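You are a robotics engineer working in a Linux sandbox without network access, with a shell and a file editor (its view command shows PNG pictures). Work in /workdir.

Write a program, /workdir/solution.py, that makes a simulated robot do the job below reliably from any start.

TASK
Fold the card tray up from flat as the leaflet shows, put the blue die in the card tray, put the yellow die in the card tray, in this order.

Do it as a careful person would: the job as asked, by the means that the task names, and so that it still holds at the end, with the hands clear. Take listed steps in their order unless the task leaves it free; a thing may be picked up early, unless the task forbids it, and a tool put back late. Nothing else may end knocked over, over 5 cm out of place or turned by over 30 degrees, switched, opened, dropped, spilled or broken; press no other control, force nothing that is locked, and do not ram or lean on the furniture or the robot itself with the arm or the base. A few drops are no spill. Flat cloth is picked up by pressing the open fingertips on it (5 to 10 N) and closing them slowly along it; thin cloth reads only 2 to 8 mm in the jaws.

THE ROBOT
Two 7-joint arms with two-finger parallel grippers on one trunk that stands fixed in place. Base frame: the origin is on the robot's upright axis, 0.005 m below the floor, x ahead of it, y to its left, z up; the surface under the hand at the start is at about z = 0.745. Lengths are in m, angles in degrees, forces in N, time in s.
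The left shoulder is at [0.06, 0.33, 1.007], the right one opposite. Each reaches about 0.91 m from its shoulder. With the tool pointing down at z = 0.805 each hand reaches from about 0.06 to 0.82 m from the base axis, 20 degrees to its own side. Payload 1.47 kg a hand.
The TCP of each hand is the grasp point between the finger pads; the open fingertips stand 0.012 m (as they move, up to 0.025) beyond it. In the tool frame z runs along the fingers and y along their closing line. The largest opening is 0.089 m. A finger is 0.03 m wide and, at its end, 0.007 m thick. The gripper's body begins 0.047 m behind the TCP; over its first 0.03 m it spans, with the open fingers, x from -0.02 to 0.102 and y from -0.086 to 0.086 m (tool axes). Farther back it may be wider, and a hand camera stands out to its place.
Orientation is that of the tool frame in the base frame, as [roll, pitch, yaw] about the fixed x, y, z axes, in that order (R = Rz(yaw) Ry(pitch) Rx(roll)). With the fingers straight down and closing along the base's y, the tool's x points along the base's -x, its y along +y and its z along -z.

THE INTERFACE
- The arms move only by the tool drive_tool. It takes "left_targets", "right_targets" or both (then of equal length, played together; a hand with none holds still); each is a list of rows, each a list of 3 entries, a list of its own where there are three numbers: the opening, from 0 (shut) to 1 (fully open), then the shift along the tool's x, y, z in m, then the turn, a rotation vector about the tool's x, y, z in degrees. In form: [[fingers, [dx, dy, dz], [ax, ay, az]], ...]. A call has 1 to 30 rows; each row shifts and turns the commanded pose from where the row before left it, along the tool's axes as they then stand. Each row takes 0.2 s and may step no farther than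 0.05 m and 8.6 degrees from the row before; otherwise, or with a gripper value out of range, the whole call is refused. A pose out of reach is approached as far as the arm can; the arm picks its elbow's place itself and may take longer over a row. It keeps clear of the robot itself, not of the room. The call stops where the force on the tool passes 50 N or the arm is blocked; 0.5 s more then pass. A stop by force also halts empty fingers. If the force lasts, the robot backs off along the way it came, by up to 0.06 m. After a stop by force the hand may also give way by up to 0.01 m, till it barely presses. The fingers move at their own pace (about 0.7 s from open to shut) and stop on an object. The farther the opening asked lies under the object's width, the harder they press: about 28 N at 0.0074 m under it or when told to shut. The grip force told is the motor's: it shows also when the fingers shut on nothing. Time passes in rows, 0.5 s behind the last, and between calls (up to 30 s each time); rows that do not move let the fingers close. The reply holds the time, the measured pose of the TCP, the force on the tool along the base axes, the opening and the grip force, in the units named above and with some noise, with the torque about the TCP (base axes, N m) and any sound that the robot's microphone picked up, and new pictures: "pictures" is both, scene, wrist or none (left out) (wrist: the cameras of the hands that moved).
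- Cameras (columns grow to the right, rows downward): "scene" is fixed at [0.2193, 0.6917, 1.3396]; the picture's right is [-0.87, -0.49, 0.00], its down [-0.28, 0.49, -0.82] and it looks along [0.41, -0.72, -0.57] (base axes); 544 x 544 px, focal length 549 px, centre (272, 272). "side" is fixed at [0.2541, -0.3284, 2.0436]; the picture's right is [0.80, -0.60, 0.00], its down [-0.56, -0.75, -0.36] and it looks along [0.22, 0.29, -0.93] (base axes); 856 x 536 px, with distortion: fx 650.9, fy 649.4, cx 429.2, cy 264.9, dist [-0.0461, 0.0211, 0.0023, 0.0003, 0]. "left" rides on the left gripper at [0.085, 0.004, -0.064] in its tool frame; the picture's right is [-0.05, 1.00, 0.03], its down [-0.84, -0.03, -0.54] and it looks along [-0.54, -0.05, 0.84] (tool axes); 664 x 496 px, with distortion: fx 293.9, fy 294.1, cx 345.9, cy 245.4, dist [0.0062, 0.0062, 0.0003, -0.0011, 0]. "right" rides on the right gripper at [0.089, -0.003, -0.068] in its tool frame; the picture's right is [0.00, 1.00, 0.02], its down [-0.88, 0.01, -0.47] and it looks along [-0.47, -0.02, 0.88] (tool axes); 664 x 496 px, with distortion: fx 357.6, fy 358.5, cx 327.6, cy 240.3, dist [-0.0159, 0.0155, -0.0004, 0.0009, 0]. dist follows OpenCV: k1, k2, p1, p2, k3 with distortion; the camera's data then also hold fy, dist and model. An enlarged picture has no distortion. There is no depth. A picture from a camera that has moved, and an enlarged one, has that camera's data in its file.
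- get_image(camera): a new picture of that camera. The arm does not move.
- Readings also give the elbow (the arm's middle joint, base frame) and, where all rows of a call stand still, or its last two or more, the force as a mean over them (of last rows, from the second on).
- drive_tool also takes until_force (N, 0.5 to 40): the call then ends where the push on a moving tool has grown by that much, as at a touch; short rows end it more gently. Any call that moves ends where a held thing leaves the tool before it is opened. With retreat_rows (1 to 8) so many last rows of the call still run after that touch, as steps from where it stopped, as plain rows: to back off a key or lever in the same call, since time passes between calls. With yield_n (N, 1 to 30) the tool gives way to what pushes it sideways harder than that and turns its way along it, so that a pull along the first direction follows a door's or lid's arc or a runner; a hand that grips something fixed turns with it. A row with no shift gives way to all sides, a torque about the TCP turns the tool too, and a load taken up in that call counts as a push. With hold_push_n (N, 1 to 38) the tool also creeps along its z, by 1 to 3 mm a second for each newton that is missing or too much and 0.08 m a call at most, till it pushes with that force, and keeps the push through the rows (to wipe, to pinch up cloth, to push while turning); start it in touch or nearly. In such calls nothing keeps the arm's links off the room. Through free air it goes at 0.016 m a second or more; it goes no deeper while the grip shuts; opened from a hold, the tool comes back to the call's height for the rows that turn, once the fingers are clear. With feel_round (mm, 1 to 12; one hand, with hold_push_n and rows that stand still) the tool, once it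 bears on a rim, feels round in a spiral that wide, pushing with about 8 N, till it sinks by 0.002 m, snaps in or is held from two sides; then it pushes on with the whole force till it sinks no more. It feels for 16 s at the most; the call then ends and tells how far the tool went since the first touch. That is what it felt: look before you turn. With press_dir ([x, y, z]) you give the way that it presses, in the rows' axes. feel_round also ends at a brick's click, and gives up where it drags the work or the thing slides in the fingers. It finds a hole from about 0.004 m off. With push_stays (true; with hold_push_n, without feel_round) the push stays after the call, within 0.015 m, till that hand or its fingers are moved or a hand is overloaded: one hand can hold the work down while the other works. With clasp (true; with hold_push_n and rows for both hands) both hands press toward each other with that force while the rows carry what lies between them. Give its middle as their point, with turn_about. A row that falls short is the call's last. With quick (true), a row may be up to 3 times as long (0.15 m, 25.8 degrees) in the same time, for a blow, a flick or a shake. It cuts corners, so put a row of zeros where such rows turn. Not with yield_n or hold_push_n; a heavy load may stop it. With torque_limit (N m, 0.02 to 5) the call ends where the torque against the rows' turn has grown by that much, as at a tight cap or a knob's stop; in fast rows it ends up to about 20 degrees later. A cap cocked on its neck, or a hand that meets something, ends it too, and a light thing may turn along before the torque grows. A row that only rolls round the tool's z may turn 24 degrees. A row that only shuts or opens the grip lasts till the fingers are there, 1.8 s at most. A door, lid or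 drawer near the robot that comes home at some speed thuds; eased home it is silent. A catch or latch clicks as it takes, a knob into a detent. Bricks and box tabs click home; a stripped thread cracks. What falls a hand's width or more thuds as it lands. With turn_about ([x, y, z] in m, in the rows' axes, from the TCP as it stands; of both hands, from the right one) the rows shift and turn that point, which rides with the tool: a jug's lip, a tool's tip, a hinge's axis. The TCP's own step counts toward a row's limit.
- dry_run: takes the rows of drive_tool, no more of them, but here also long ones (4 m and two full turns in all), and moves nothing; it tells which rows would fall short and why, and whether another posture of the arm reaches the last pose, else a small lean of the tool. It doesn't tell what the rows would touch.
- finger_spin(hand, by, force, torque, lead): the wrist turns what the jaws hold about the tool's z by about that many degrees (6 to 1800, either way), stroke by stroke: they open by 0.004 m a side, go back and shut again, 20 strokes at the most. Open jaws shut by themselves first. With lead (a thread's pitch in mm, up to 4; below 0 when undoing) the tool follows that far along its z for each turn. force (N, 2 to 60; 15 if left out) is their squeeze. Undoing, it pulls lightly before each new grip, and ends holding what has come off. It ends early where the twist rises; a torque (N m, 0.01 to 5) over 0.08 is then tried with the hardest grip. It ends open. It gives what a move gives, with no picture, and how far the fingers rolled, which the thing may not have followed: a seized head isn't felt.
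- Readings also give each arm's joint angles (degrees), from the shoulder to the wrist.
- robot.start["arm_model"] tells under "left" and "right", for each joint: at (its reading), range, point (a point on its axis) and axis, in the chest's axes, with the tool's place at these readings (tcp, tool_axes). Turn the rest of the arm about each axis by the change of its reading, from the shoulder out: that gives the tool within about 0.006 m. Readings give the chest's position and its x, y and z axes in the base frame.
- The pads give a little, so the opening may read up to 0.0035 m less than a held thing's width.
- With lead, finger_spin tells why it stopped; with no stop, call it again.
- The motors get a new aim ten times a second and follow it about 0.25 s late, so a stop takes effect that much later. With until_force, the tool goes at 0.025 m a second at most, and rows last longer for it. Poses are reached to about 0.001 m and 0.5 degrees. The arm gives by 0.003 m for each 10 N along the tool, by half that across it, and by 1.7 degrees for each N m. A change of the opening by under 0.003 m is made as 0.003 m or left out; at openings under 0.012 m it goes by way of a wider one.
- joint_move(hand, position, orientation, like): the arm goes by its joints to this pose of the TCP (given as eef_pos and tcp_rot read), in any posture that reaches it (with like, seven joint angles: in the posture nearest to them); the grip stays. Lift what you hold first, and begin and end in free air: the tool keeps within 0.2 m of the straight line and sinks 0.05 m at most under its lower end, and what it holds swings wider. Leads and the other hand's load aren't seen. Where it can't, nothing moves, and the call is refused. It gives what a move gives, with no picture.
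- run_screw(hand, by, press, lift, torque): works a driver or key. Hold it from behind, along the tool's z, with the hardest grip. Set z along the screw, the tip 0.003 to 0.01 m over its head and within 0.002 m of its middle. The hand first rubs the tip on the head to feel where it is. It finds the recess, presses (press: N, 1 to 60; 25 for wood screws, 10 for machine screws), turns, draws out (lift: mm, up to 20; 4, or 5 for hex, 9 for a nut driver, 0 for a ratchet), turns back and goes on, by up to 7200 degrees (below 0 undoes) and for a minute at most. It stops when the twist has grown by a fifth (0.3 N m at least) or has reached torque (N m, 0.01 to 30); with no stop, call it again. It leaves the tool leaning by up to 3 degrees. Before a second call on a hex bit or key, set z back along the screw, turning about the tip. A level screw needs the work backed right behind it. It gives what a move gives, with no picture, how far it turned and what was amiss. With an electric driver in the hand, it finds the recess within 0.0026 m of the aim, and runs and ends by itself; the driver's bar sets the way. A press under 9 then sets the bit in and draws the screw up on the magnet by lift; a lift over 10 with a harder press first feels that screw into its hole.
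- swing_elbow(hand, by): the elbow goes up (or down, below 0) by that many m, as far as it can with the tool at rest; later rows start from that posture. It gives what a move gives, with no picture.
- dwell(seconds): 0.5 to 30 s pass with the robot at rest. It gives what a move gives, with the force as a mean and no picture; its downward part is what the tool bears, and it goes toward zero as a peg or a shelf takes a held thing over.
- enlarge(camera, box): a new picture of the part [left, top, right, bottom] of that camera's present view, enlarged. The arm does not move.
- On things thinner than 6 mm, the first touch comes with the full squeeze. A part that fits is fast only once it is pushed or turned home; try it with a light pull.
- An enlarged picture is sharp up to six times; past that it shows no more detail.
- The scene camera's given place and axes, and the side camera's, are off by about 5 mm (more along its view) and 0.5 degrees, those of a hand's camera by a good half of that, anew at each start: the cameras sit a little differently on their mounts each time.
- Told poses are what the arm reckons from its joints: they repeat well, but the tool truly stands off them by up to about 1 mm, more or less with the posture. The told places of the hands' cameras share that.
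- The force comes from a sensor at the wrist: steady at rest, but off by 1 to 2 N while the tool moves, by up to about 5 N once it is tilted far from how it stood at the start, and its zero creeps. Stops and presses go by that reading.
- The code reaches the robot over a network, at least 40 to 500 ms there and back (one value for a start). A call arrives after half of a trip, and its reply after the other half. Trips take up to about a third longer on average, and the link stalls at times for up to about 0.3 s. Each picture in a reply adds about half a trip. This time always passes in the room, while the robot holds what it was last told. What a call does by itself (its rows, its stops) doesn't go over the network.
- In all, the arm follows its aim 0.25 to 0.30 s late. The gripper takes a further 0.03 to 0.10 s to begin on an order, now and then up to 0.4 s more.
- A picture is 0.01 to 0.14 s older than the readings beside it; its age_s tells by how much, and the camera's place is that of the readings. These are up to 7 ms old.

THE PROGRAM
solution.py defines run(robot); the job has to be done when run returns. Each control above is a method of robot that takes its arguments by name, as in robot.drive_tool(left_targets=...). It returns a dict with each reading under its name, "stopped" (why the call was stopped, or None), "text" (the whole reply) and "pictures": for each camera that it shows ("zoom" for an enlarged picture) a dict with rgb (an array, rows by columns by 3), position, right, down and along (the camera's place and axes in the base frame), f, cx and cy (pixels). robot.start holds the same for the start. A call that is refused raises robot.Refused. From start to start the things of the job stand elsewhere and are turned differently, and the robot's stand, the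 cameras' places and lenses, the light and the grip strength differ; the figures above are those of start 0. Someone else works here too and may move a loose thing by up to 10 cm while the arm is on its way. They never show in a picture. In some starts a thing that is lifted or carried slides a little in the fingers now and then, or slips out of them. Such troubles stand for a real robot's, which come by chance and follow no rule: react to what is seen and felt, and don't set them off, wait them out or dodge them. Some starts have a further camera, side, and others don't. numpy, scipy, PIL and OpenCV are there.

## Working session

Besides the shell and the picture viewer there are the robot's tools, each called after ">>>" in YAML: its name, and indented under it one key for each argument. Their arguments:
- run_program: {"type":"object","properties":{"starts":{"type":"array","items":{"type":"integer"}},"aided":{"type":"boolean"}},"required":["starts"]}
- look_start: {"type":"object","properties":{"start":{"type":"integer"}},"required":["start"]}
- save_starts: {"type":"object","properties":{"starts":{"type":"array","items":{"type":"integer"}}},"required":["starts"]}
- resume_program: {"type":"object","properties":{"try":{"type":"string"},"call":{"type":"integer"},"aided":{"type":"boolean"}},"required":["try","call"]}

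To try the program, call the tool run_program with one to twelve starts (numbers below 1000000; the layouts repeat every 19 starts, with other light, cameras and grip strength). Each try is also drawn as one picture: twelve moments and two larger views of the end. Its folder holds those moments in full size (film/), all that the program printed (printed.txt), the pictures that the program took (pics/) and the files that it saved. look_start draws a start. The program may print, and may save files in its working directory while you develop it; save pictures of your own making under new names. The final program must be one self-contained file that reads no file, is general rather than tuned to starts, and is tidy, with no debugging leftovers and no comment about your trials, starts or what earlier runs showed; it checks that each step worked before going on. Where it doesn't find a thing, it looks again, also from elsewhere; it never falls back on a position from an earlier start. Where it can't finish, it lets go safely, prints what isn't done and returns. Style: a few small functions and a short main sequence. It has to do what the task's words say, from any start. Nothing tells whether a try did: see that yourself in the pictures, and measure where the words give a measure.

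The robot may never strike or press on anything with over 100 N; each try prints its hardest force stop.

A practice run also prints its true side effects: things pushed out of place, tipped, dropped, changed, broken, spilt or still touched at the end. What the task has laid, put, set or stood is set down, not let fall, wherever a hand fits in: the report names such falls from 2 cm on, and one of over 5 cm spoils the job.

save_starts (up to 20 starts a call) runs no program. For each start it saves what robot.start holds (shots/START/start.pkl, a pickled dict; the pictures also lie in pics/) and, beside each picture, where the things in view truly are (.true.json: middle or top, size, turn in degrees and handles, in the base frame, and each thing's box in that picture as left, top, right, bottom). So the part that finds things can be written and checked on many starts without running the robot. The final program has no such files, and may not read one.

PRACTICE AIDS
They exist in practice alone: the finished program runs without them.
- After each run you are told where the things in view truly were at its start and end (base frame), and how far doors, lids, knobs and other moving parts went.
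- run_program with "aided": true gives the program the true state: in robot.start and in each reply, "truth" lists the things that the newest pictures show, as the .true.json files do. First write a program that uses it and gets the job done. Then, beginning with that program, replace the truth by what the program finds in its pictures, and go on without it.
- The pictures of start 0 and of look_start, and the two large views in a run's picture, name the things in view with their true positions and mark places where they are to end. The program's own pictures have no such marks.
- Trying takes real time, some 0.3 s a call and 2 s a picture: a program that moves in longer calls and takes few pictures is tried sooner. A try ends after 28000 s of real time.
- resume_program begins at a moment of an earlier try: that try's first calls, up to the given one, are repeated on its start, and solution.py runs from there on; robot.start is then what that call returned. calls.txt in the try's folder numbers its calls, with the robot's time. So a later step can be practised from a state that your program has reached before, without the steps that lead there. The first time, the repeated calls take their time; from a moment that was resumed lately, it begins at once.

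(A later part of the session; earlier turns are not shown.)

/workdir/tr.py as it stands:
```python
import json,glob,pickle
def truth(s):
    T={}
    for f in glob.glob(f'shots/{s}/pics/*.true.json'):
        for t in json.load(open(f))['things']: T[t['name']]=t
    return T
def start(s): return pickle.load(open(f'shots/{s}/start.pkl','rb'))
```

View /workdir/pics/m_scene0.png

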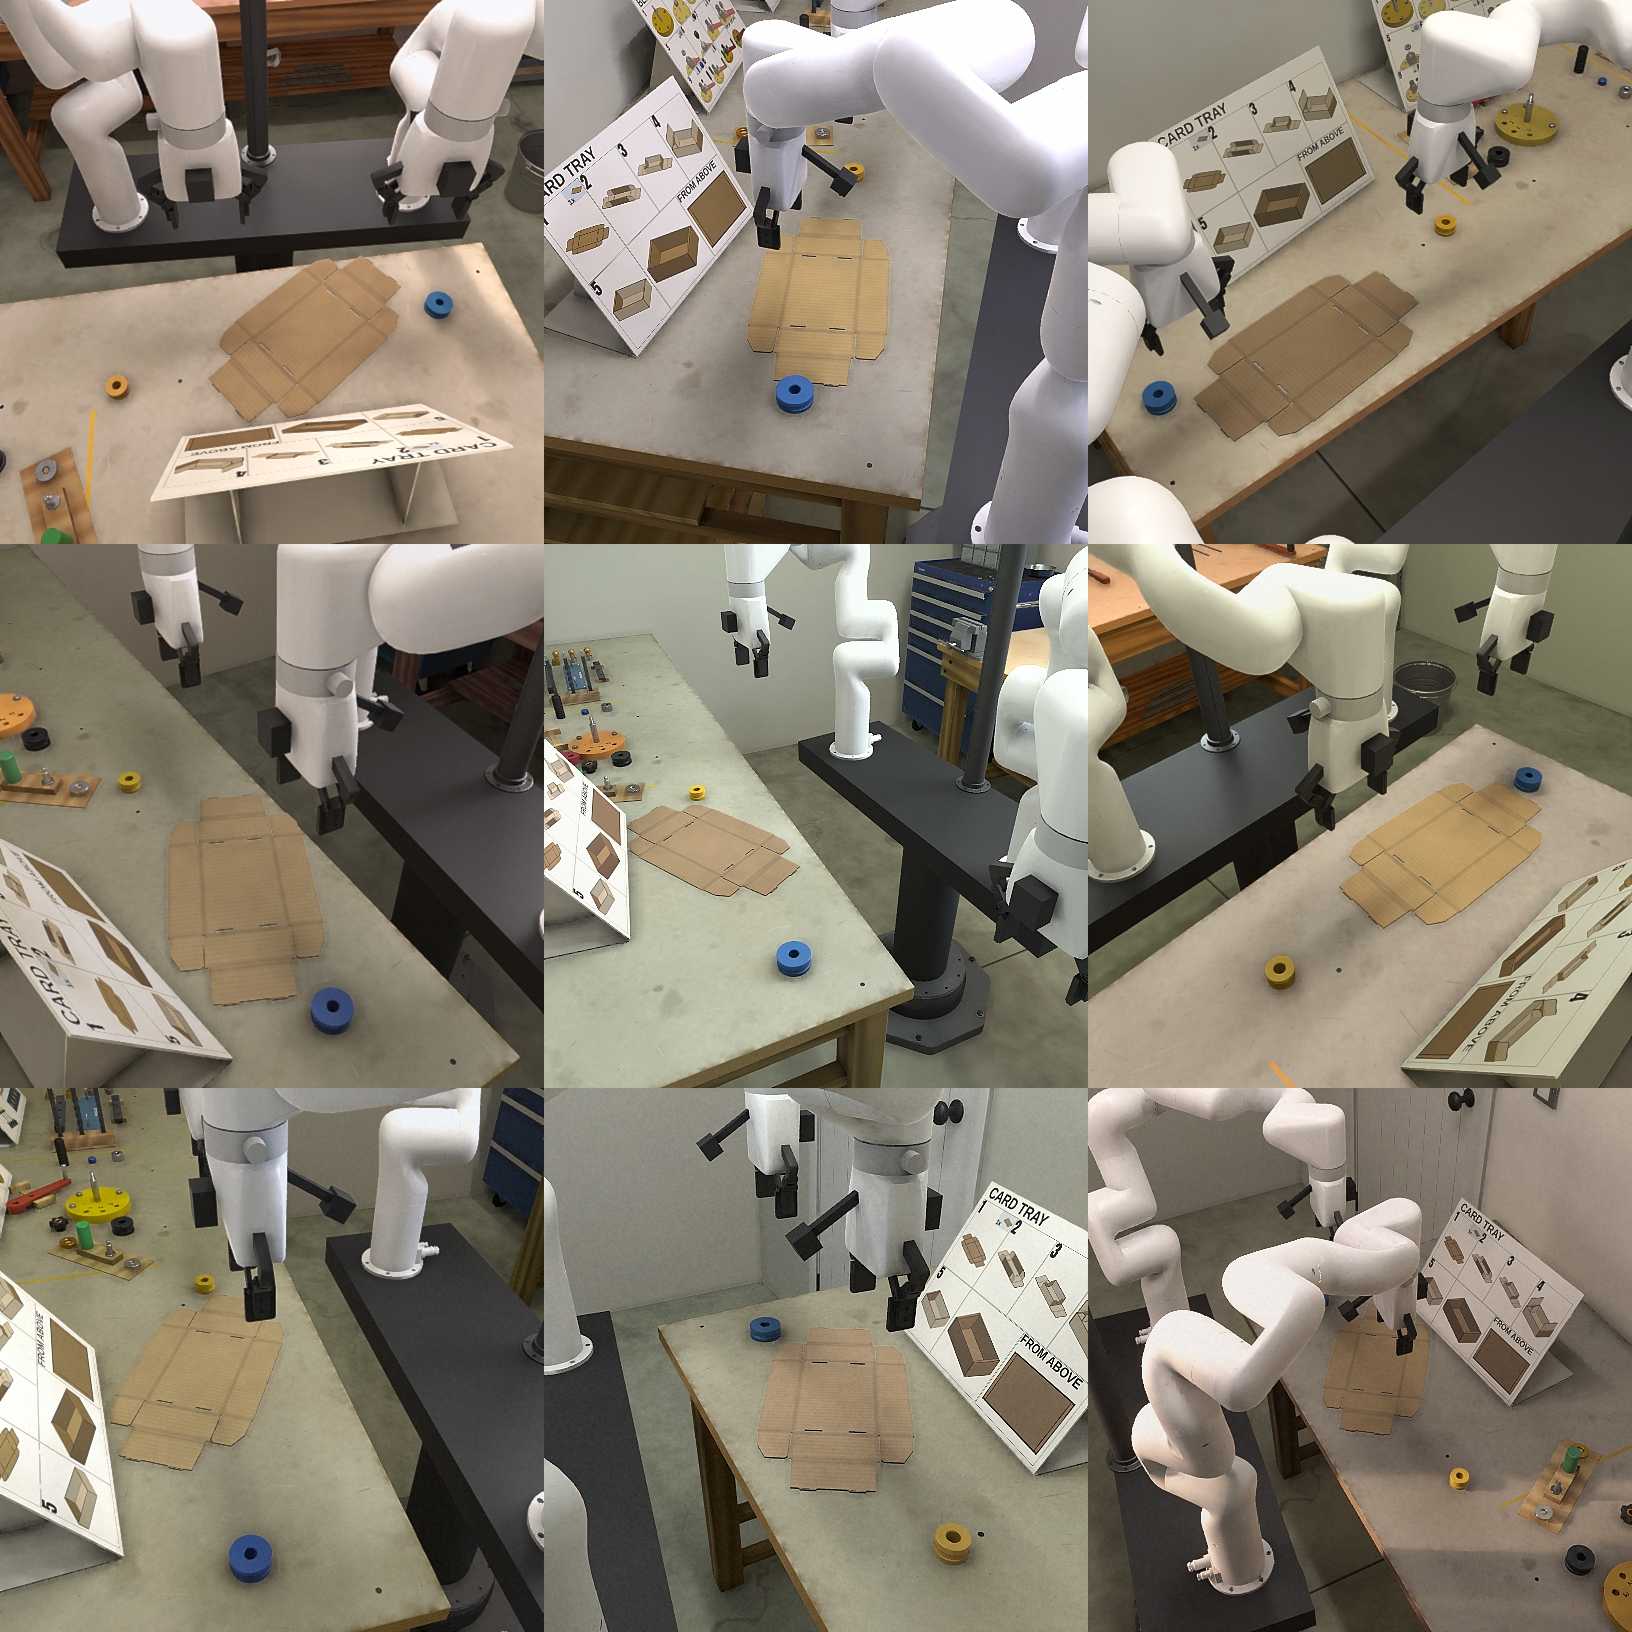

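View /workdir/pics/m_side0.png

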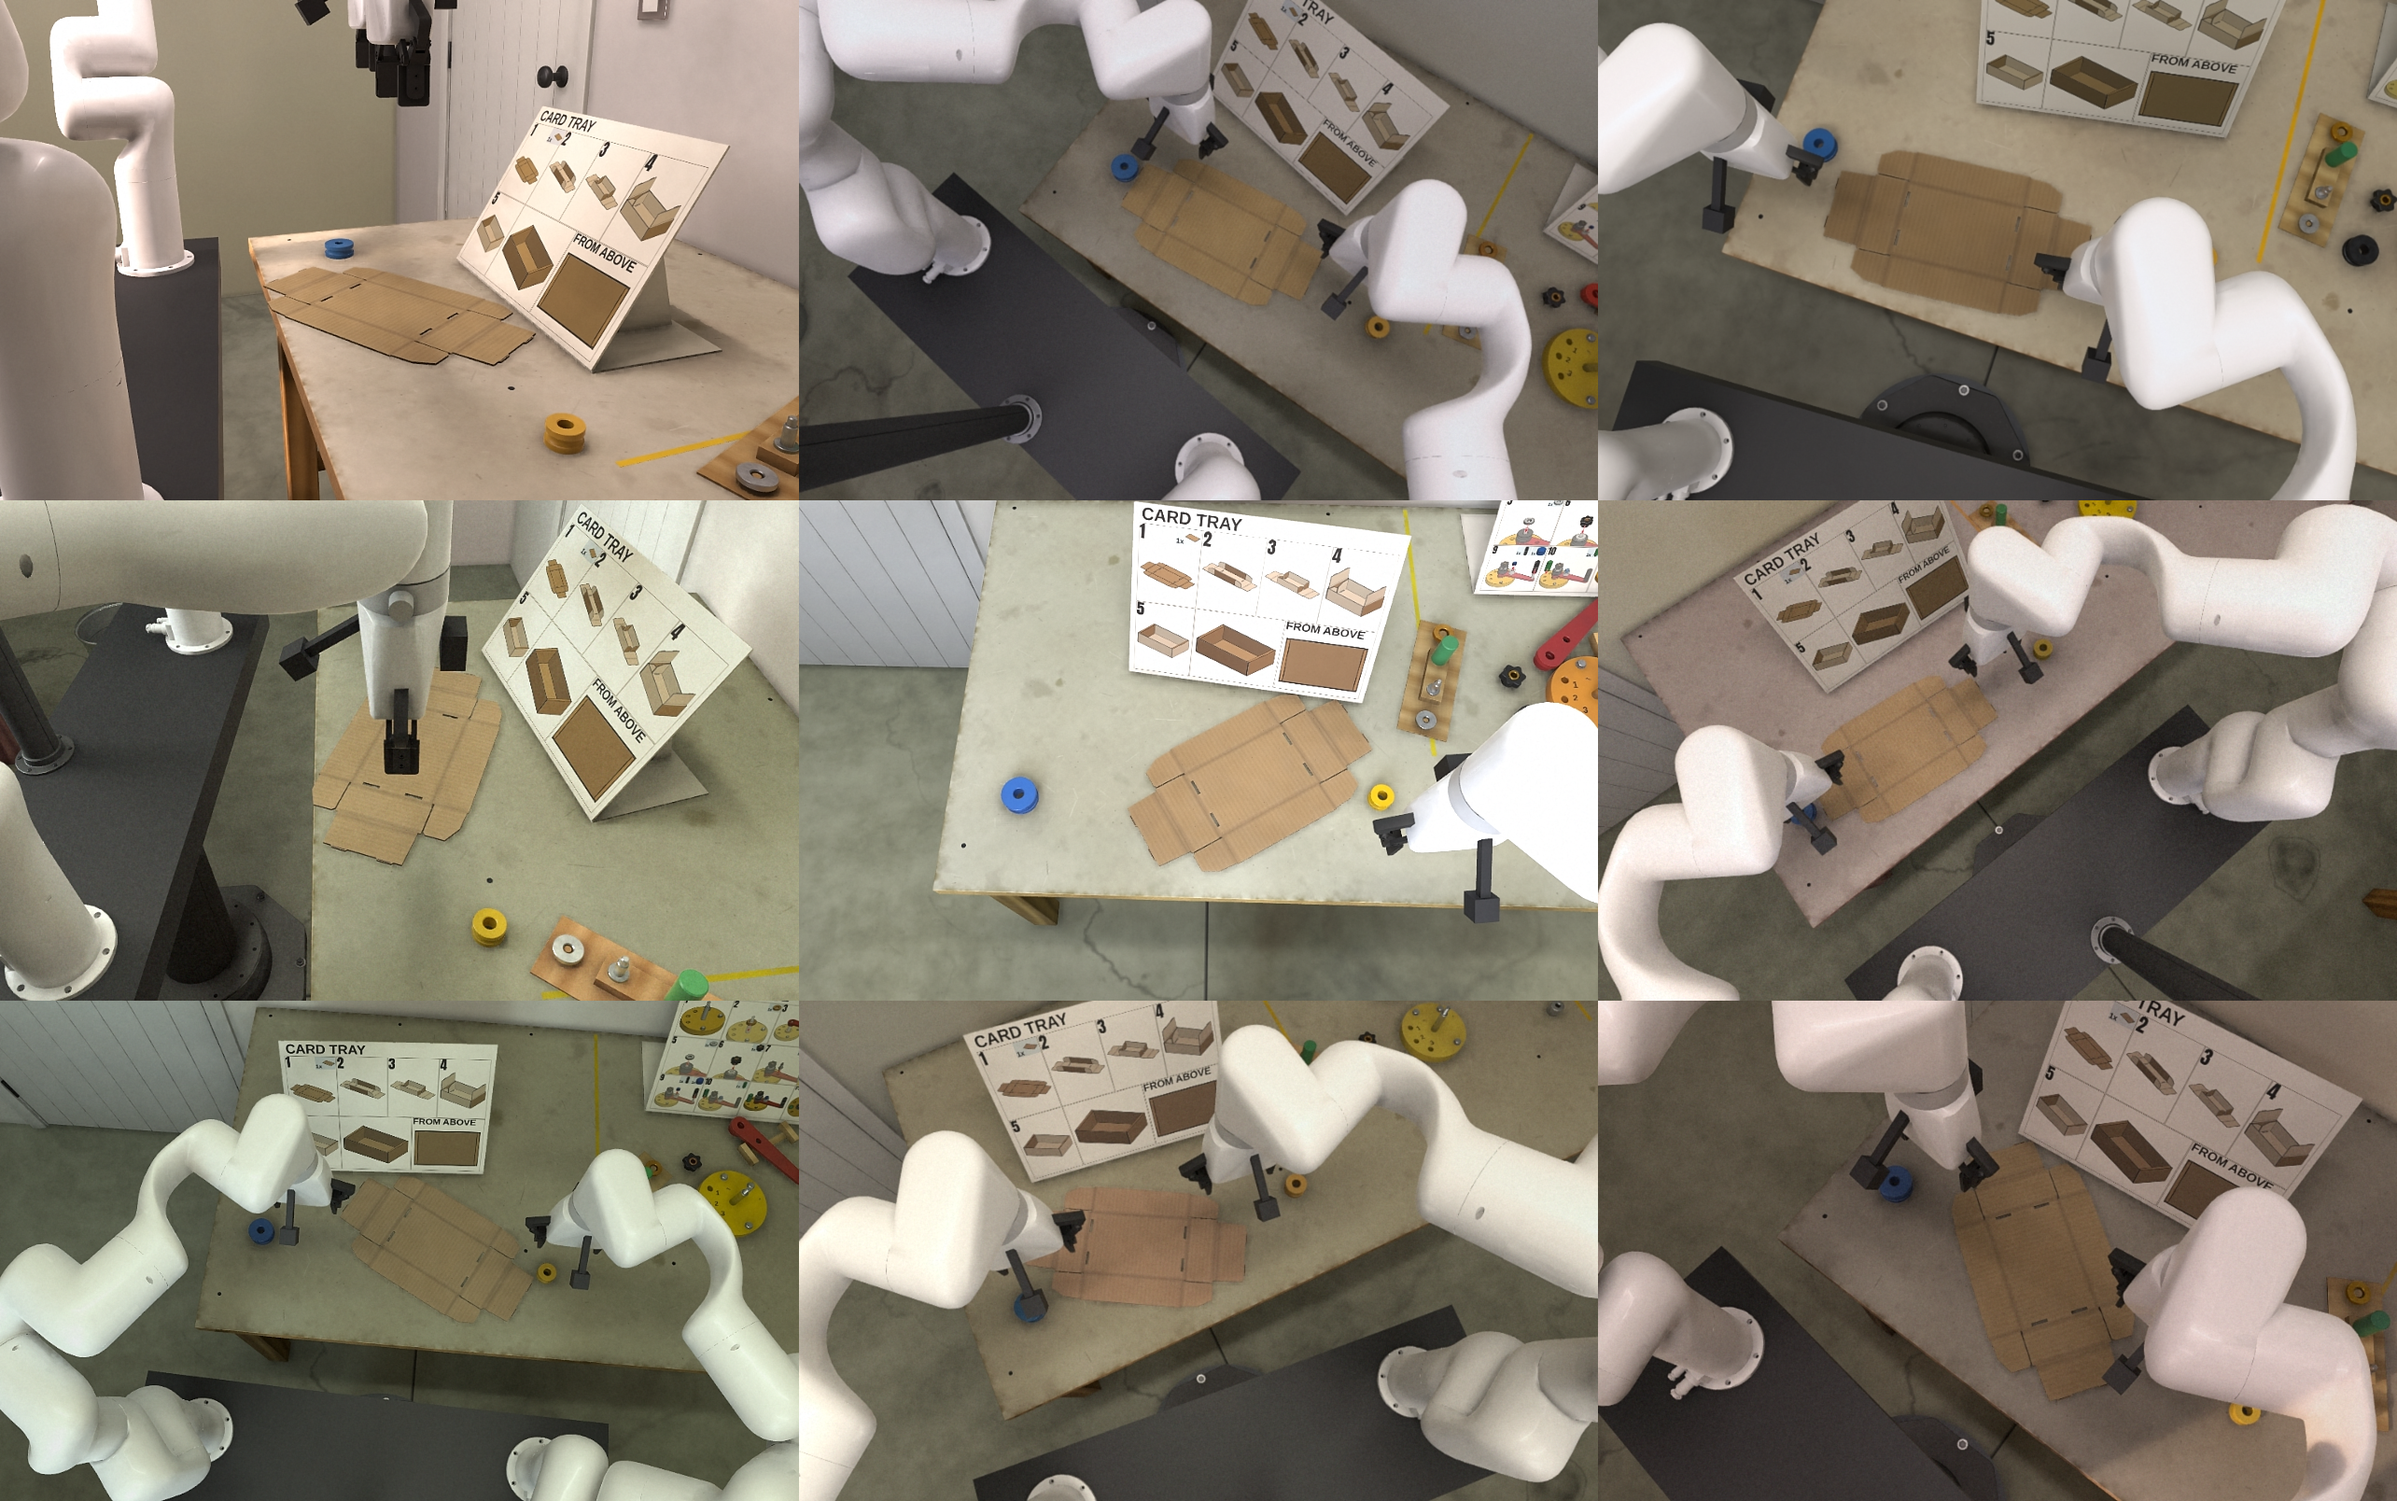

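```bash
cd /workdir; cat > solution.py <<'E'
import numpy as np
def run(robot):
    r=robot.enlarge(camera='side',box=[350,0,670,230])
    print(r['text']); print(r.keys())
    robot.enlarge(camera='side',box=[350,30,510,130])
    robot.enlarge(camera='side',box=[490,40,650,140])
    robot.enlarge(camera='side',box=[340,195,630,410])
    robot.enlarge(camera='side',box=[345,280,475,405])
    robot.enlarge(camera='scene',box=[160,20,280,140])
    robot.enlarge(camera='scene',box=[170,290,260,360])
    print(robot.start.get('truth'))
    print(dir(robot))
E
```

```text
(no output)
```

>>> run_program:
  starts: [5]
  aided: true

```text
start 5: the program ran to its end; ended at 2 s after 7 calls; force stops 0; side effects: none; picture: runs/002_start5/film.png
truly, at the start (base frame, m): card tray middle [0.592, -0.093, 0.748], turned -65.0 degrees; blue die middle [0.589, 0.297, 0.759], turned 173.0 degrees; card tray inside top [0.596, -0.092, 0.75], turned -65.0 degrees; yellow die middle [0.539, -0.302, 0.758], turned -123.0 degrees; card tray front wall middle [0.512, -0.13, 0.748], turned to 0.0 degrees (shut 90.0, open 0.0); card tray right front ear middle [0.564, -0.241, 0.748], turned to 0.0 degrees (shut 90.0, open 0.0); card tray left front ear middle [0.462, -0.019, 0.748], turned to 0.0 degrees (shut 90.0, open 0.0); card tray right outer wall middle [0.644, -0.207, 0.748], turned to 0.0 degrees (shut 90.0, open 0.0); card tray right wall top middle [0.657, -0.234, 0.748], turned to 0.0 degrees (shut 90.0, open 0.0); card tray right inner wall middle [0.669, -0.261, 0.748], turned to 0.0 degrees (shut 90.0, open 0.0); card tray left outer wall middle [0.54, 0.02, 0.748], turned to 0.0 degrees (shut 90.0, open 0.0)
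truly, at the end (base frame, m): card tray middle [0.592, -0.093, 0.748], turned -65.0 degrees; blue die middle [0.589, 0.297, 0.759], turned 173.0 degrees; card tray inside top [0.596, -0.092, 0.75], turned -65.0 degrees; yellow die middle [0.539, -0.302, 0.758], turned -123.0 degrees; card tray front wall middle [0.512, -0.13, 0.748], turned to 0.0 degrees (shut 90.0, open 0.0); card tray right front ear middle [0.564, -0.241, 0.748], turned to 0.0 degrees (shut 90.0, open 0.0); card tray left front ear middle [0.462, -0.019, 0.748], turned to 0.0 degrees (shut 90.0, open 0.0); card tray right outer wall middle [0.644, -0.207, 0.748], turned to 0.0 degrees (shut 90.0, open 0.0); card tray right wall top middle [0.657, -0.234, 0.748], turned to 0.0 degrees (shut 90.0, open 0.0); card tray right inner wall middle [0.669, -0.261, 0.748], turned to 0.0 degrees (shut 90.0, open 0.0); card tray left outer wall middle [0.54, 0.02, 0.748], turned to 0.0 degrees (shut 90.0, open 0.0)
truly, parts that move: card tray front wall turns from 90 (shut) to 0 (open) degrees: 0 at the start, 0 to 0 on the way, 0 at the end; card tray right front ear turns from 90 (shut) to 0 (open) degrees: 0 at the start, 0 to 0 on the way, 0 at the end; card tray left front ear turns from 90 (shut) to 0 (open) degrees: 0 at the start, 0 to 0 on the way, 0 at the end; card tray right outer wall turns from 90 (shut) to 0 (open) degrees: 0 at the start, 0 to 0 on the way, 0 at the end; card tray right wall top turns from 90 (shut) to 0 (open) degrees: 0 at the start, 0 to 0 on the way, 0 at the end; card tray right inner wall turns from 90 (shut) to 0 (open) degrees: 0 at the start, 0 to 0 on the way, 0 at the end; card tray left outer wall turns from 90 (shut) to 0 (open) degrees: 0 at the start, 0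 to 0 on the way, 0 at the end
 has an f, cx and cy of its own', 'truth', 'pictures'])
[{'name': 'card tray', 'centre': [0.592, -0.093, 0.748], 'size': [0.196, 0.123, 0.003], 'yaw': -65.0, 'tilt': 0, 'foot_top_z': [0.747, 0.75]}, {'name': 'blue die', 'centre': [0.589, 0.297, 0.759], 'size': [0.058, 0.058, 0.025], 'yaw': 173.0, 'tilt': 0, 'foot_top_z': [0.747, 0.771]}, {'name': 'card tray inside', 'top': [0.596, -0.092, 0.75], 'size': [0.152, 0.096], 'yaw': -65.0}, {'name': 'yellow die', 'centre': [0.539, -0.302, 0.758], 'size': [0.039, 0.039, 0.023], 'yaw': -123.0, 'tilt': 0, 'foot_top_z': [0.747, 0.77]}, {'name': 'card tray front wall', 'centre': [0.512, -0.13, 0.748], 'moves': 'turns', 'axis': [-0.42, 0.91, 0.0], 'pivot': [0.536, -0.119, 0.748], 'now': 0.0, 'shut_open': [90.0, 0.0]}, {'name': 'card tray right front ear', 'centre': [0.564, -0.241, 0.748], 'handles': [[0.577, -0.259, 0.748]], 'moves': 'turns', 'axis': [-0.91, -0.42, 0.0], 'pivot': [0.551, -0.217, 0.748], 'now': 0.0, 'shut_open': [90.0, 0.0]}, {'name': 'card tray left front ear', 'centre': [0.462, -0.019, 0.748], 'handles': [[0.457, 0.003, 0.748]], 'moves': 'turns', 'axis': [0.91, 0.42, 0.0], 'pivot': [0.472, -0.044, 0.748], 'now': 0.0, 'shut_open': [90.0, 0.0]}, {'name': 'card tray right outer wall', 'centre': [0.644, -0.207, 0.748], 'moves': 'turns', 'axis': [-0.91, -0.42, 0.0], 'pivot': [0.633, -0.183, 0.748], 'now': 0.0, 'shut_open': [90.0, 0.0]}, {'name': 'card tray right wall top', 'centre': [0.657, -0.234, 0.748], 'moves': 'turns', 'axis': [-0.91, -0.42, 0.0], 'pivot': [0.655, -0.231, 0.748], 'now': 0.0, 'shut_open': [90.0, 0.0]}, {'name': 'card tray right inner wall', 'centre': [0.669, -0.261, 0.748], 'handles': [[0.676, -0.277, 0.748]], 'moves': 'turns', 'axis': [-0.91, -0.42, 0.0], 'pivot': [0.658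, -0.237, 0.748], 'now': 0.0, 'shut_open': [90.0, 0.0]}, {'name': 'card tray left outer wall', 'centre': [0.54, 0.02, 0.748], 'moves': 'turns', 'axis': [0.91, 0.42, 0.0], 'pivot': [0.551, -0.004, 0.748], 'now': 0.0, 'shut_open': [90.0, 0.0]}]
['Refused', '__class__', '__copy__', '__deepcopy__', '__delattr__', '__dict__', '__dir__', '__doc__', '__eq__', '__firstlineno__', '__format__', '__ge__', '__getattr__', '__getattribute__', '__getstate__', '__gt__', '__hash__', '__init__', '__init_subclass__', '__le__', '__lt__', '__module__', '__ne__', '__new__', '__reduce__', '__reduce_ex__', '__repr__', '__setattr__', '__sizeof__', '__static_attributes__', '__str__', '__subclasshook__', '__weakref__', '_answer', '_n', 'start']
```

```bash
cd /workdir; ls runs/002_start5 runs/002_start5/*/; cat runs/002_start5/calls.txt; head -c 600 runs/002_start5/printed.txt; cat > mont.py <<'E'
import sys,cv2,numpy as np
# usage: mont.py out cols height files...
out,cols,h=sys.argv[1],int(sys.argv[2]),int(sys.argv[3])
ims=[]
for f in sys.argv[4:]:
    i=cv2.imread(f); i=cv2.resize(i,(int(i.shape[1]*h/i.shape[0]),h),interpolation=cv2.INTER_AREA)
    cv2.putText(i,f.split('/')[-1][:-4],(3,14),0,0.5,(0,255,255),1,cv2.LINE_AA); ims.append(i)
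rows=[np.hstack(ims[k:k+cols]) for k in range(0,len(ims),cols)]
w=max(r.shape[1] for r in rows)
cv2.imwrite(out,np.vstack([np.pad(r,((0,0),(0,w-r.shape[1]),(0,0))) for r in rows]))
E
python3 mont.py pics/a.png 2 520 runs/002_start5/pics/*zoom*.png
```

```text
runs/002_start5:
calls.txt
film
film.png
pics
printed.txt
solution.py

runs/002_start5/film/:
00_0s.png
01_0s.png
02_0s.png
03_0s.png
04_0s.png
05_0s.png
06_2s.png
07_2s.png
08_2s.png
09_2s.png
10_2s.png
11_2s.png

runs/002_start5/pics/:
000_left.json
000_left.png
000_right.json
000_right.png
000_scene.json
000_scene.png
000_side.json
000_side.png
001_zoom.json
001_zoom.png
002_zoom.json
002_zoom.png
003_zoom.json
003_zoom.png
004_zoom.json
004_zoom.png
005_zoom.json
005_zoom.png
006_zoom.json
006_zoom.png
007_zoom.json
007_zoom.png
1 0.2 s enlarge
2 0.5 s enlarge
3 0.8 s enlarge
4 1.1 s enlarge
5 1.3 s enlarge
6 1.6 s enlarge
7 1.9 s enlarge
2.32 times; it has an f, cx and cy of its own
dict_keys(['stopped', 'text', '2.32 times; it has an f, cx and cy of its own', 'truth', 'pictures'])
[{'name': 'card tray', 'centre': [0.592, -0.093, 0.748], 'size': [0.196, 0.123, 0.003], 'yaw': -65.0, 'tilt': 0, 'foot_top_z': [0.747, 0.75]}, {'name': 'blue die', 'centre': [0.589, 0.297, 0.759], 'size': [0.058, 0.058, 0.025], 'yaw': 173.0, 'tilt': 0, 'foot_top_z': [0.747, 0.771]}, {'name': 'card tray inside', 'top': [0.596, -0.092, 0.75], 'size': [0.152, 0.096], 'yaw': -65.0}, {'name': 'yellow die', 'centre': [0.539, -0.302, 0.758], 'size': [0.039
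```

View /workdir/pics/a.png

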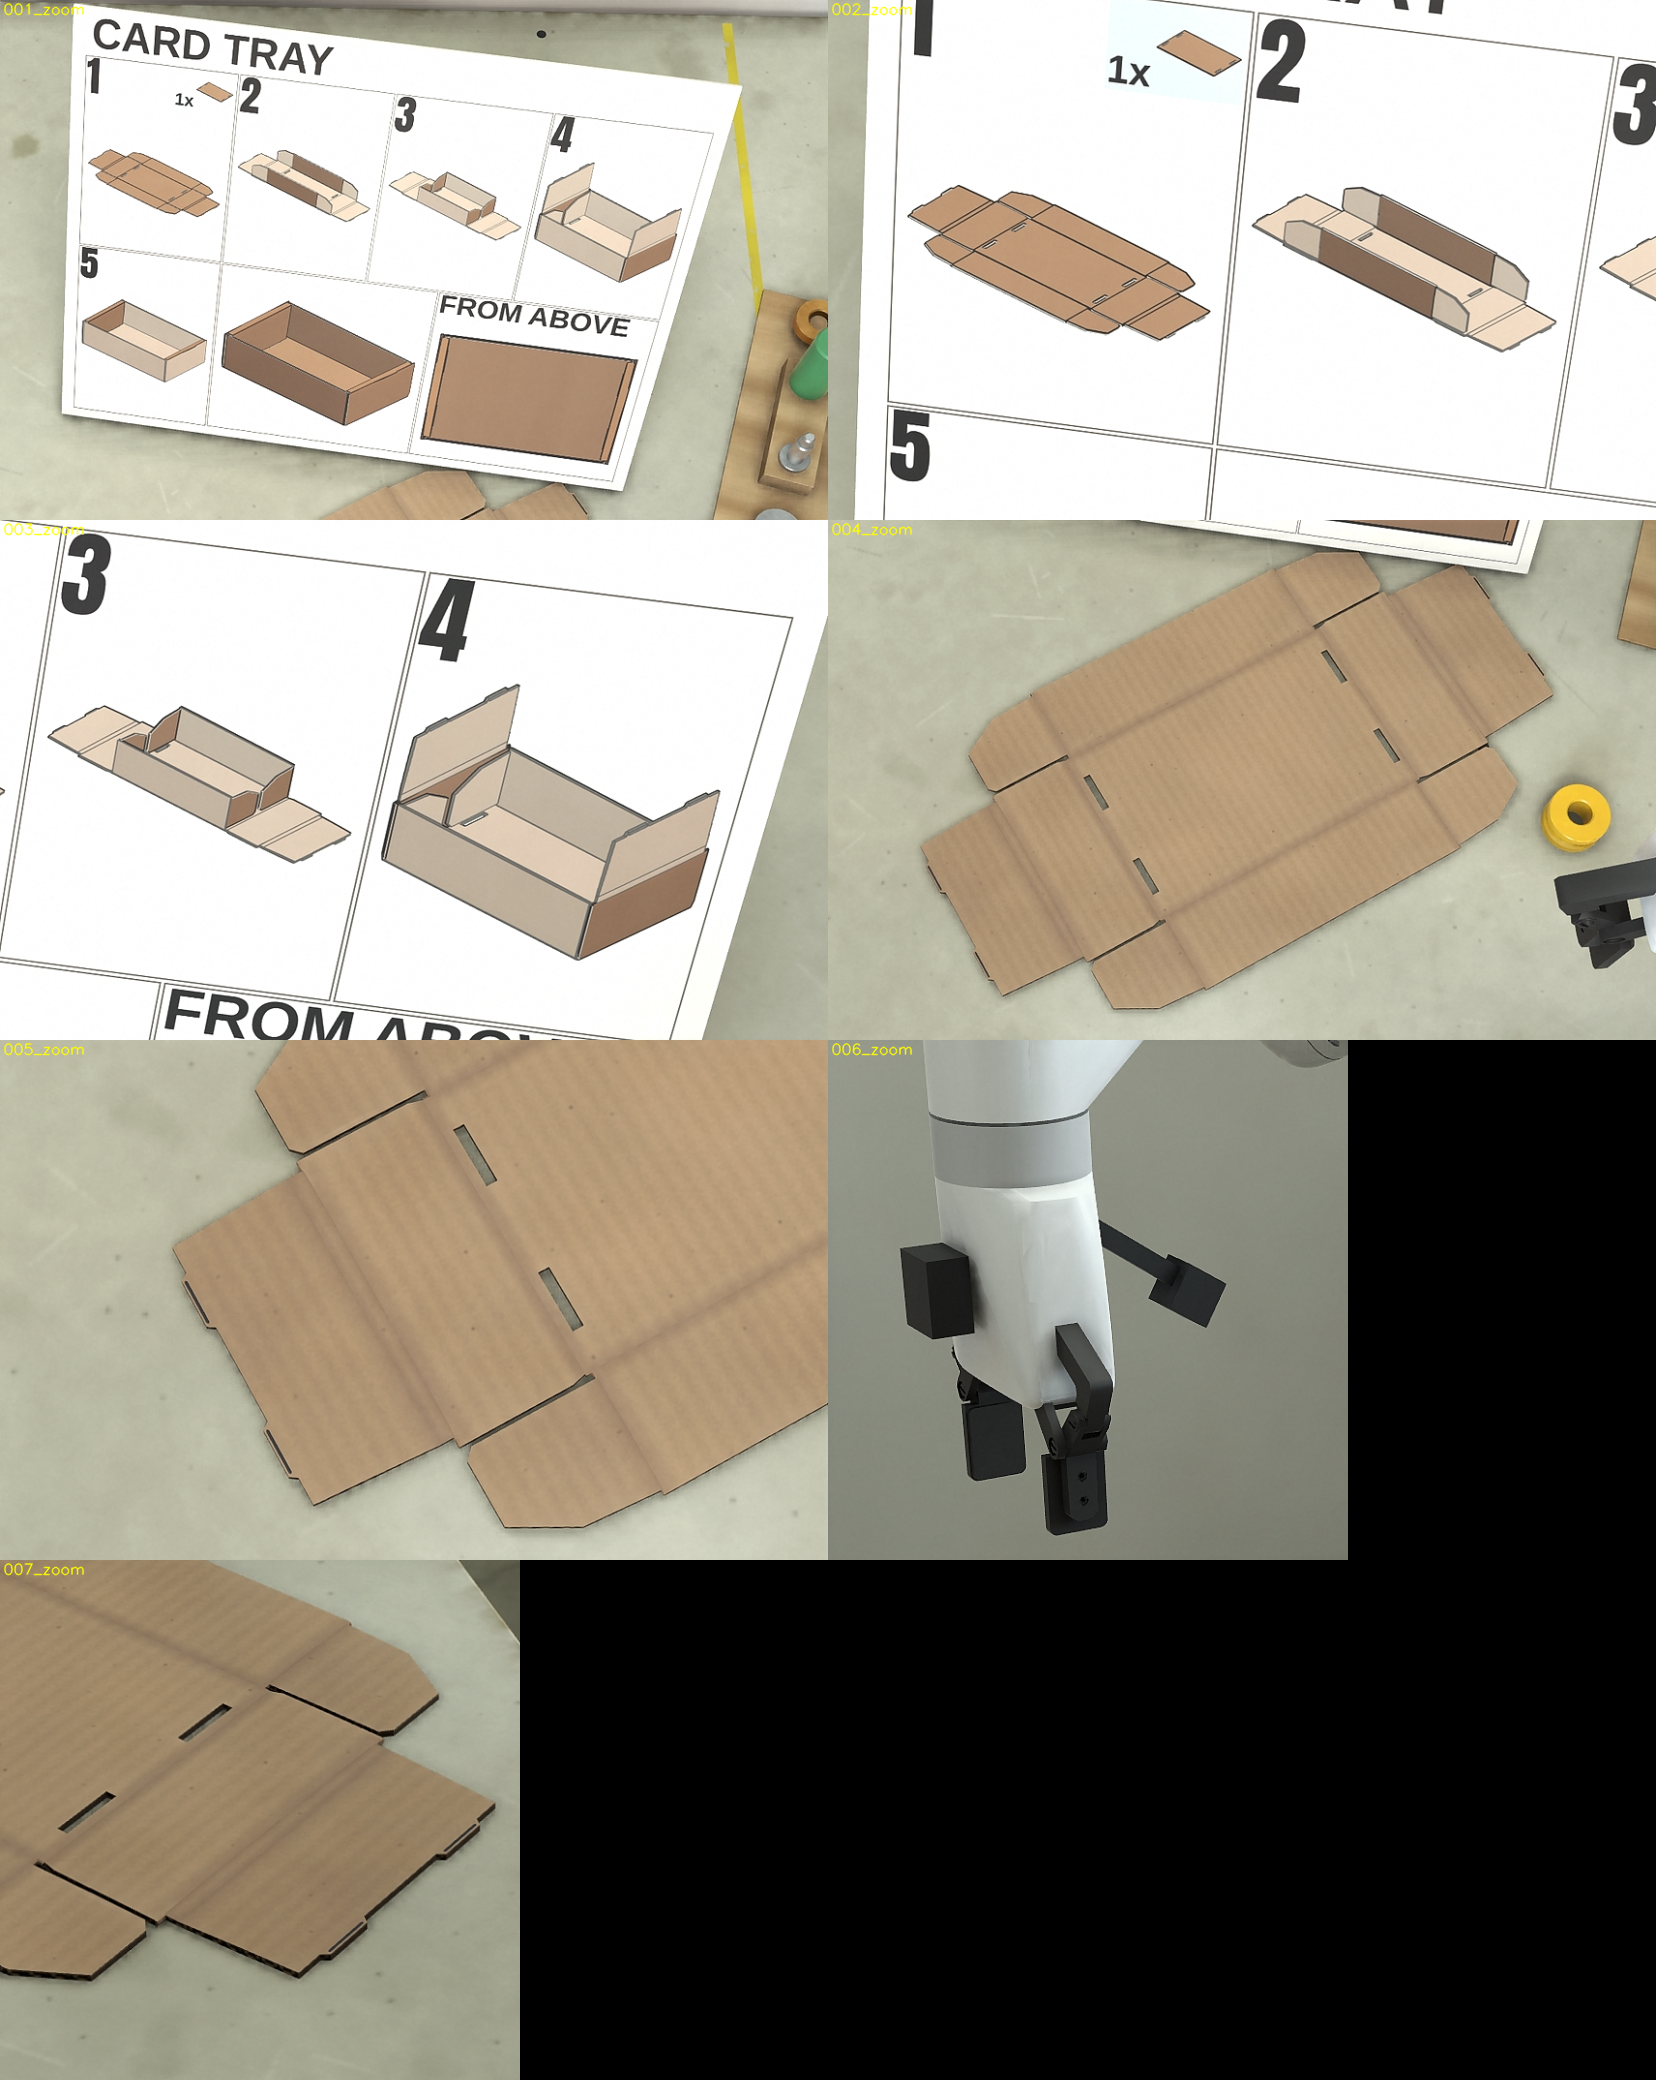

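```bash
cd /workdir; pip list 2>/dev/null | head -40; cat runs/002_start5/pics/004_zoom.json; echo; cat > rect.py <<'E'
import numpy as np,cv2,json
def loadpic(p):
    d=json.load(open(p[:-4]+'.json')); d={k:(np.array(v) if isinstance(v,list) else v) for k,v in d.items()}
    d['rgb']=cv2.imread(p)[...,::-1].copy(); return d
def project(c,P):
    d=np.asarray(P)-c['position']; z=d@c['along']; x=d@c['right']/z; y=d@c['down']/z
    if 'dist' in c:
        k1,k2,p1,p2,k3=c['dist']; r=x*x+y*y; g=1+k1*r+k2*r*r+k3*r**3
        x,y=x*g+2*p1*x*y+p2*(r+2*x*x),y*g+p1*(r+2*y*y)+2*p2*x*y
    return np.stack([c['cx']+c['f']*x,c['cy']+c.get('fy',c['f'])*y],-1)
def rect(c,o,yaw,hu,hv,res):
    u,v=np.meshgrid(np.arange(-hu,hu,res),np.arange(-hv,hv,res)); a=np.radians(yaw)
    P=np.stack([o[0]+u*np.cos(a)-v*np.sin(a),o[1]+u*np.sin(a)+v*np.cos(a),0*u+o[2]],-1)
    m=project(c,P).astype(np.float32)
    return cv2.remap(c['rgb'],m[...,0],m[...,1],cv2.INTER_CUBIC)
E
python3 -c "
from rect import *
c=loadpic('runs/002_start5/pics/004_zoom.png')
im=rect(c,[0.592,-0.093,0.75],-65,0.23,0.14,0.00025)[...,::-1].copy()
for k in range(0,im.shape[1],40): cv2.line(im,(k,0),(k,8),(0,0,255),1)
cv2.imwrite('pics/a.png',im)
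from tr import *
for s in range(19):
    S=start(s); print(s,[(k,v['rgb'].shape[:2],v['f'],v.get('model')) for k,v in S['pictures'].items()], S['left_joint angles'],S['right_joint angles'], S['left_tcp_rot'])
" | cut -c1-330
```

```text
{"position": [0.2186, 0.0521, 1.811], "right": [-0.0802, -0.9968, 0.0], "down": [-0.9319, 0.0749, -0.3548], "along": [0.3537, -0.0284, -0.9349], "f": 1776.4, "cx": 236.9, "cy": 218.5, "age_s": 0.049}
0 [('scene', (544, 544), 549.3, None), ('right', (496, 664), 357.6, 'radial'), ('left', (496, 664), 293.9, 'radial'), ('side', (536, 856), 650.9, 'radial')] [72.7, -24.6, -41.0, 115.7, -16.0, 83.6, -143.8] [43.0, -8.4, -13.9, 113.0, -2.0, 75.1, -150.1] [-180.0, 0.0, 180.0]
1 [('scene', (544, 544), 495.8, None), ('right', (496, 664), 367.0, 'radial'), ('left', (496, 664), 304.3, 'radial'), ('side', (536, 856), 698.4, 'radial')] [82.3, -32.7, -46.8, 117.4, -23.2, 86.7, -138.2] [47.3, -16.9, -9.8, 118.6, -2.8, 78.0, -141.3] [-180.0, -0.1, 179.9]
2 [('scene', (544, 544), 747.3, None), ('right', (496, 664), 328.0, 'radial'), ('left', (496, 664), 359.7, 'radial'), ('side', (536, 856), 544.5, 'radial')] [25.3, 2.0, 8.7, 114.2, -0.3, 63.8, -145.9] [79.6, -39.0, -61.3, 129.7, -34.9, 74.6, -144.7] [180.0, 0.0, -179.9]
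3 [('scene', (544, 544), 747.3, None), ('right', (496, 664), 317.5, 'radial'), ('left', (496, 664), 340.5, 'radial'), ('side', (536, 856), 685.7, 'radial')] [93.6, -36.3, -67.6, 121.5, -34.3, 76.7, -140.4] [66.1, -21.0, -38.3, 125.0, -13.5, 72.3, -146.0] [180.0, 0.1, -179.9]
4 [('scene', (544, 544), 577.3, None), ('right', (496, 664), 318.0, 'radial'), ('left', (496, 664), 294.2, 'radial'), ('side', (536, 856), 675.8, 'radial')] [49.3, -13.1, -22.1, 121.9, -5.2, 70.3, -150.6] [94.1, -34.9, -64.1, 121.0, -31.8, 78.0, -137.8] [180.0, 0.0, 179.9]
5 [('scene', (544, 544), 554.6, None), ('right', (496, 664), 344.2, 'radial'), ('left', (496, 664), 351.8, 'radial'), ('side', (536, 856), 712.4, 'radial')] [-10.9, 8.3, -28.5, 99.0, 4.1, 73.8, 139.6] [63.8, -35.2, -36.0, 123.8, -19.7, 86.1, -145.6] [-180.0, 0.0, 180.0]
6 [('scene', (544, 544), 532.7, None), ('right', (496, 664), 308.0, 'radial'), ('left', (496, 664), 309.2, 'radial'), ('side', (536, 856), 497.6, 'radial')] [72.0, -35.3, -50.1, 129.5, -27.1, 76.6, -145.6] [33.5, -5.8, -4.6, 120.4, -0.5, 65.5, -150.9] [-180.0, -0.1, 179.9]
7 [('scene', (544, 544), 601.6, None), ('right', (496, 664), 340.2, 'radial'), ('left', (496, 664), 315.1, 'radial'), ('side', (536, 856), 698.4, 'radial')] [47.6, -10.6, -19.0, 113.6, -3.5, 76.5, -150.2] [74.1, -40.7, -55.1, 127.5, -33.0, 80.5, -147.1] [-180.0, 0.0, -180.0]
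8 [('scene', (544, 544), 623.2, None), ('right', (496, 664), 357.0, 'radial'), ('left', (496, 664), 358.2, 'radial'), ('side', (536, 856), 562.5, 'radial')] [72.5, -25.0, -43.3, 125.3, -17.6, 74.2, -143.2] [34.7, -6.3, -5.8, 119.0, -0.7, 67.3, -150.7] [-180.0, 0.0, 179.9]
9 [('scene', (544, 544), 747.3, None), ('right', (496, 664), 302.2, 'radial'), ('left', (496, 664), 316.0, 'radial'), ('side', (536, 856), 705.4, 'radial')] [72.4, -24.9, -41.8, 120.2, -16.6, 79.4, -143.4] [44.1, -8.1, -14.9, 115.2, -2.2, 72.6, -150.0] [-180.0, 0.0, -179.9]
10 [('scene', (544, 544), 747.3, None), ('right', (496, 664), 314.2, 'radial'), ('left', (496, 664), 336.5, 'radial'), ('side', (536, 856), 415.4, 'radial')] [49.4, -13.1, -21.8, 118.6, -5.1, 73.8, -150.5] [83.2, -44.8, -52.4, 123.0, -33.9, 88.5, -138.5] [179.9, 0.0, -180.0]
11 [('scene', (544, 544), 582.8, None), ('right', (496, 664), 306.4, 'radial'), ('left', (496, 664), 331.9, 'radial'), ('side', (536, 856), 543.2, 'radial')] [50.2, -14.1, -23.0, 120.6, -5.7, 72.5, -150.5] [65.4, -25.2, -37.0, 121.6, -15.1, 79.3, -146.0] [180.0, 0.0, -180.0]
12 [('scene', (544, 544), 486.6, None), ('right', (496, 664), 345.4, 'radial'), ('left', (496, 664), 334.5, 'radial'), ('side', (536, 856), 490.9, 'radial')] [50.5, -14.3, -22.9, 117.1, -5.7, 76.1, -150.4] [-54.1, 30.2, 74.4, 98.6, -30.1, 74.7, -153.3] [180.0, 0.0, 180.0]
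13 [('scene', (544, 544), 624.9, None), ('right', (496, 664), 308.1, 'radial'), ('left', (496, 664), 340.1, 'radial'), ('side', (536, 856), 691.5, 'radial')] [65.5, -18.3, -36.6, 120.9, -11.2, 74.2, -146.6] [91.6, -31.1, -55.2, 120.2, -25.4, 80.0, -134.6] [180.0, 0.0, 179.9]
14 [('scene', (544, 544), 747.3, None), ('right', (496, 664), 301.1, 'radial'), ('left', (496, 664), 285.6, 'radial'), ('side', (536, 856), 641.9, 'radial')] [-38.7, -13.8, -5.6, 128.7, -1.5, 65.1, 136.4] [58.6, -10.7, -28.4, 111.8, -5.2, 77.6, -148.2] [-180.0, 0.0, -180.0]
15 [('scene', (544, 544), 522.8, None), ('right', (496, 664), 362.6, 'radial'), ('left', (496, 664), 343.5, 'radial'), ('side', (536, 856), 567.9, 'radial')] [47.1, -10.2, -18.8, 118.0, -3.5, 71.7, -150.3] [90.5, -39.3, -60.7, 124.2, -34.1, 79.7, -136.6] [180.0, 0.0, -179.9]
16 [('scene', (544, 544), 747.3, None), ('right', (496, 664), 312.3, 'radial'), ('left', (496, 664), 354.6, 'radial'), ('side', (536, 856), 726.7, 'radial')] [-28.3, 7.7, -14.4, 100.2, 2.0, 72.3, 136.9] [110.9, -43.4, -84.5, 103.7, -43.5, 83.7, -145.6] [180.0, 0.0, -180.0]
17 [('scene', (544, 544), 747.3, None), ('right', (496, 664), 292.9, 'radial'), ('left', (496, 664), 335.5, 'radial'), ('side', (536, 856), 486.9, 'radial')] [43.2, -19.8, -7.7, 120.0, -2.5, 79.8, -143.5] [100.9, -27.6, -72.2, 117.8, -27.6, 73.3, -140.7] [-180.0, -0.2, -179.9]
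18 [('scene', (544, 544), 620.1, None), ('right', (496, 664), 304.7, 'radial'), ('left', (496, 664), 358.3, 'radial'), ('side', (536, 856), 633.6, 'radial')] [52.1, -16.5, -25.1, 120.0, -7.2, 75.0, -150.2] [95.9, -34.4, -65.2, 123.5, -32.1, 75.0, -135.8] [-180.0, 0.1, -179.9]
```

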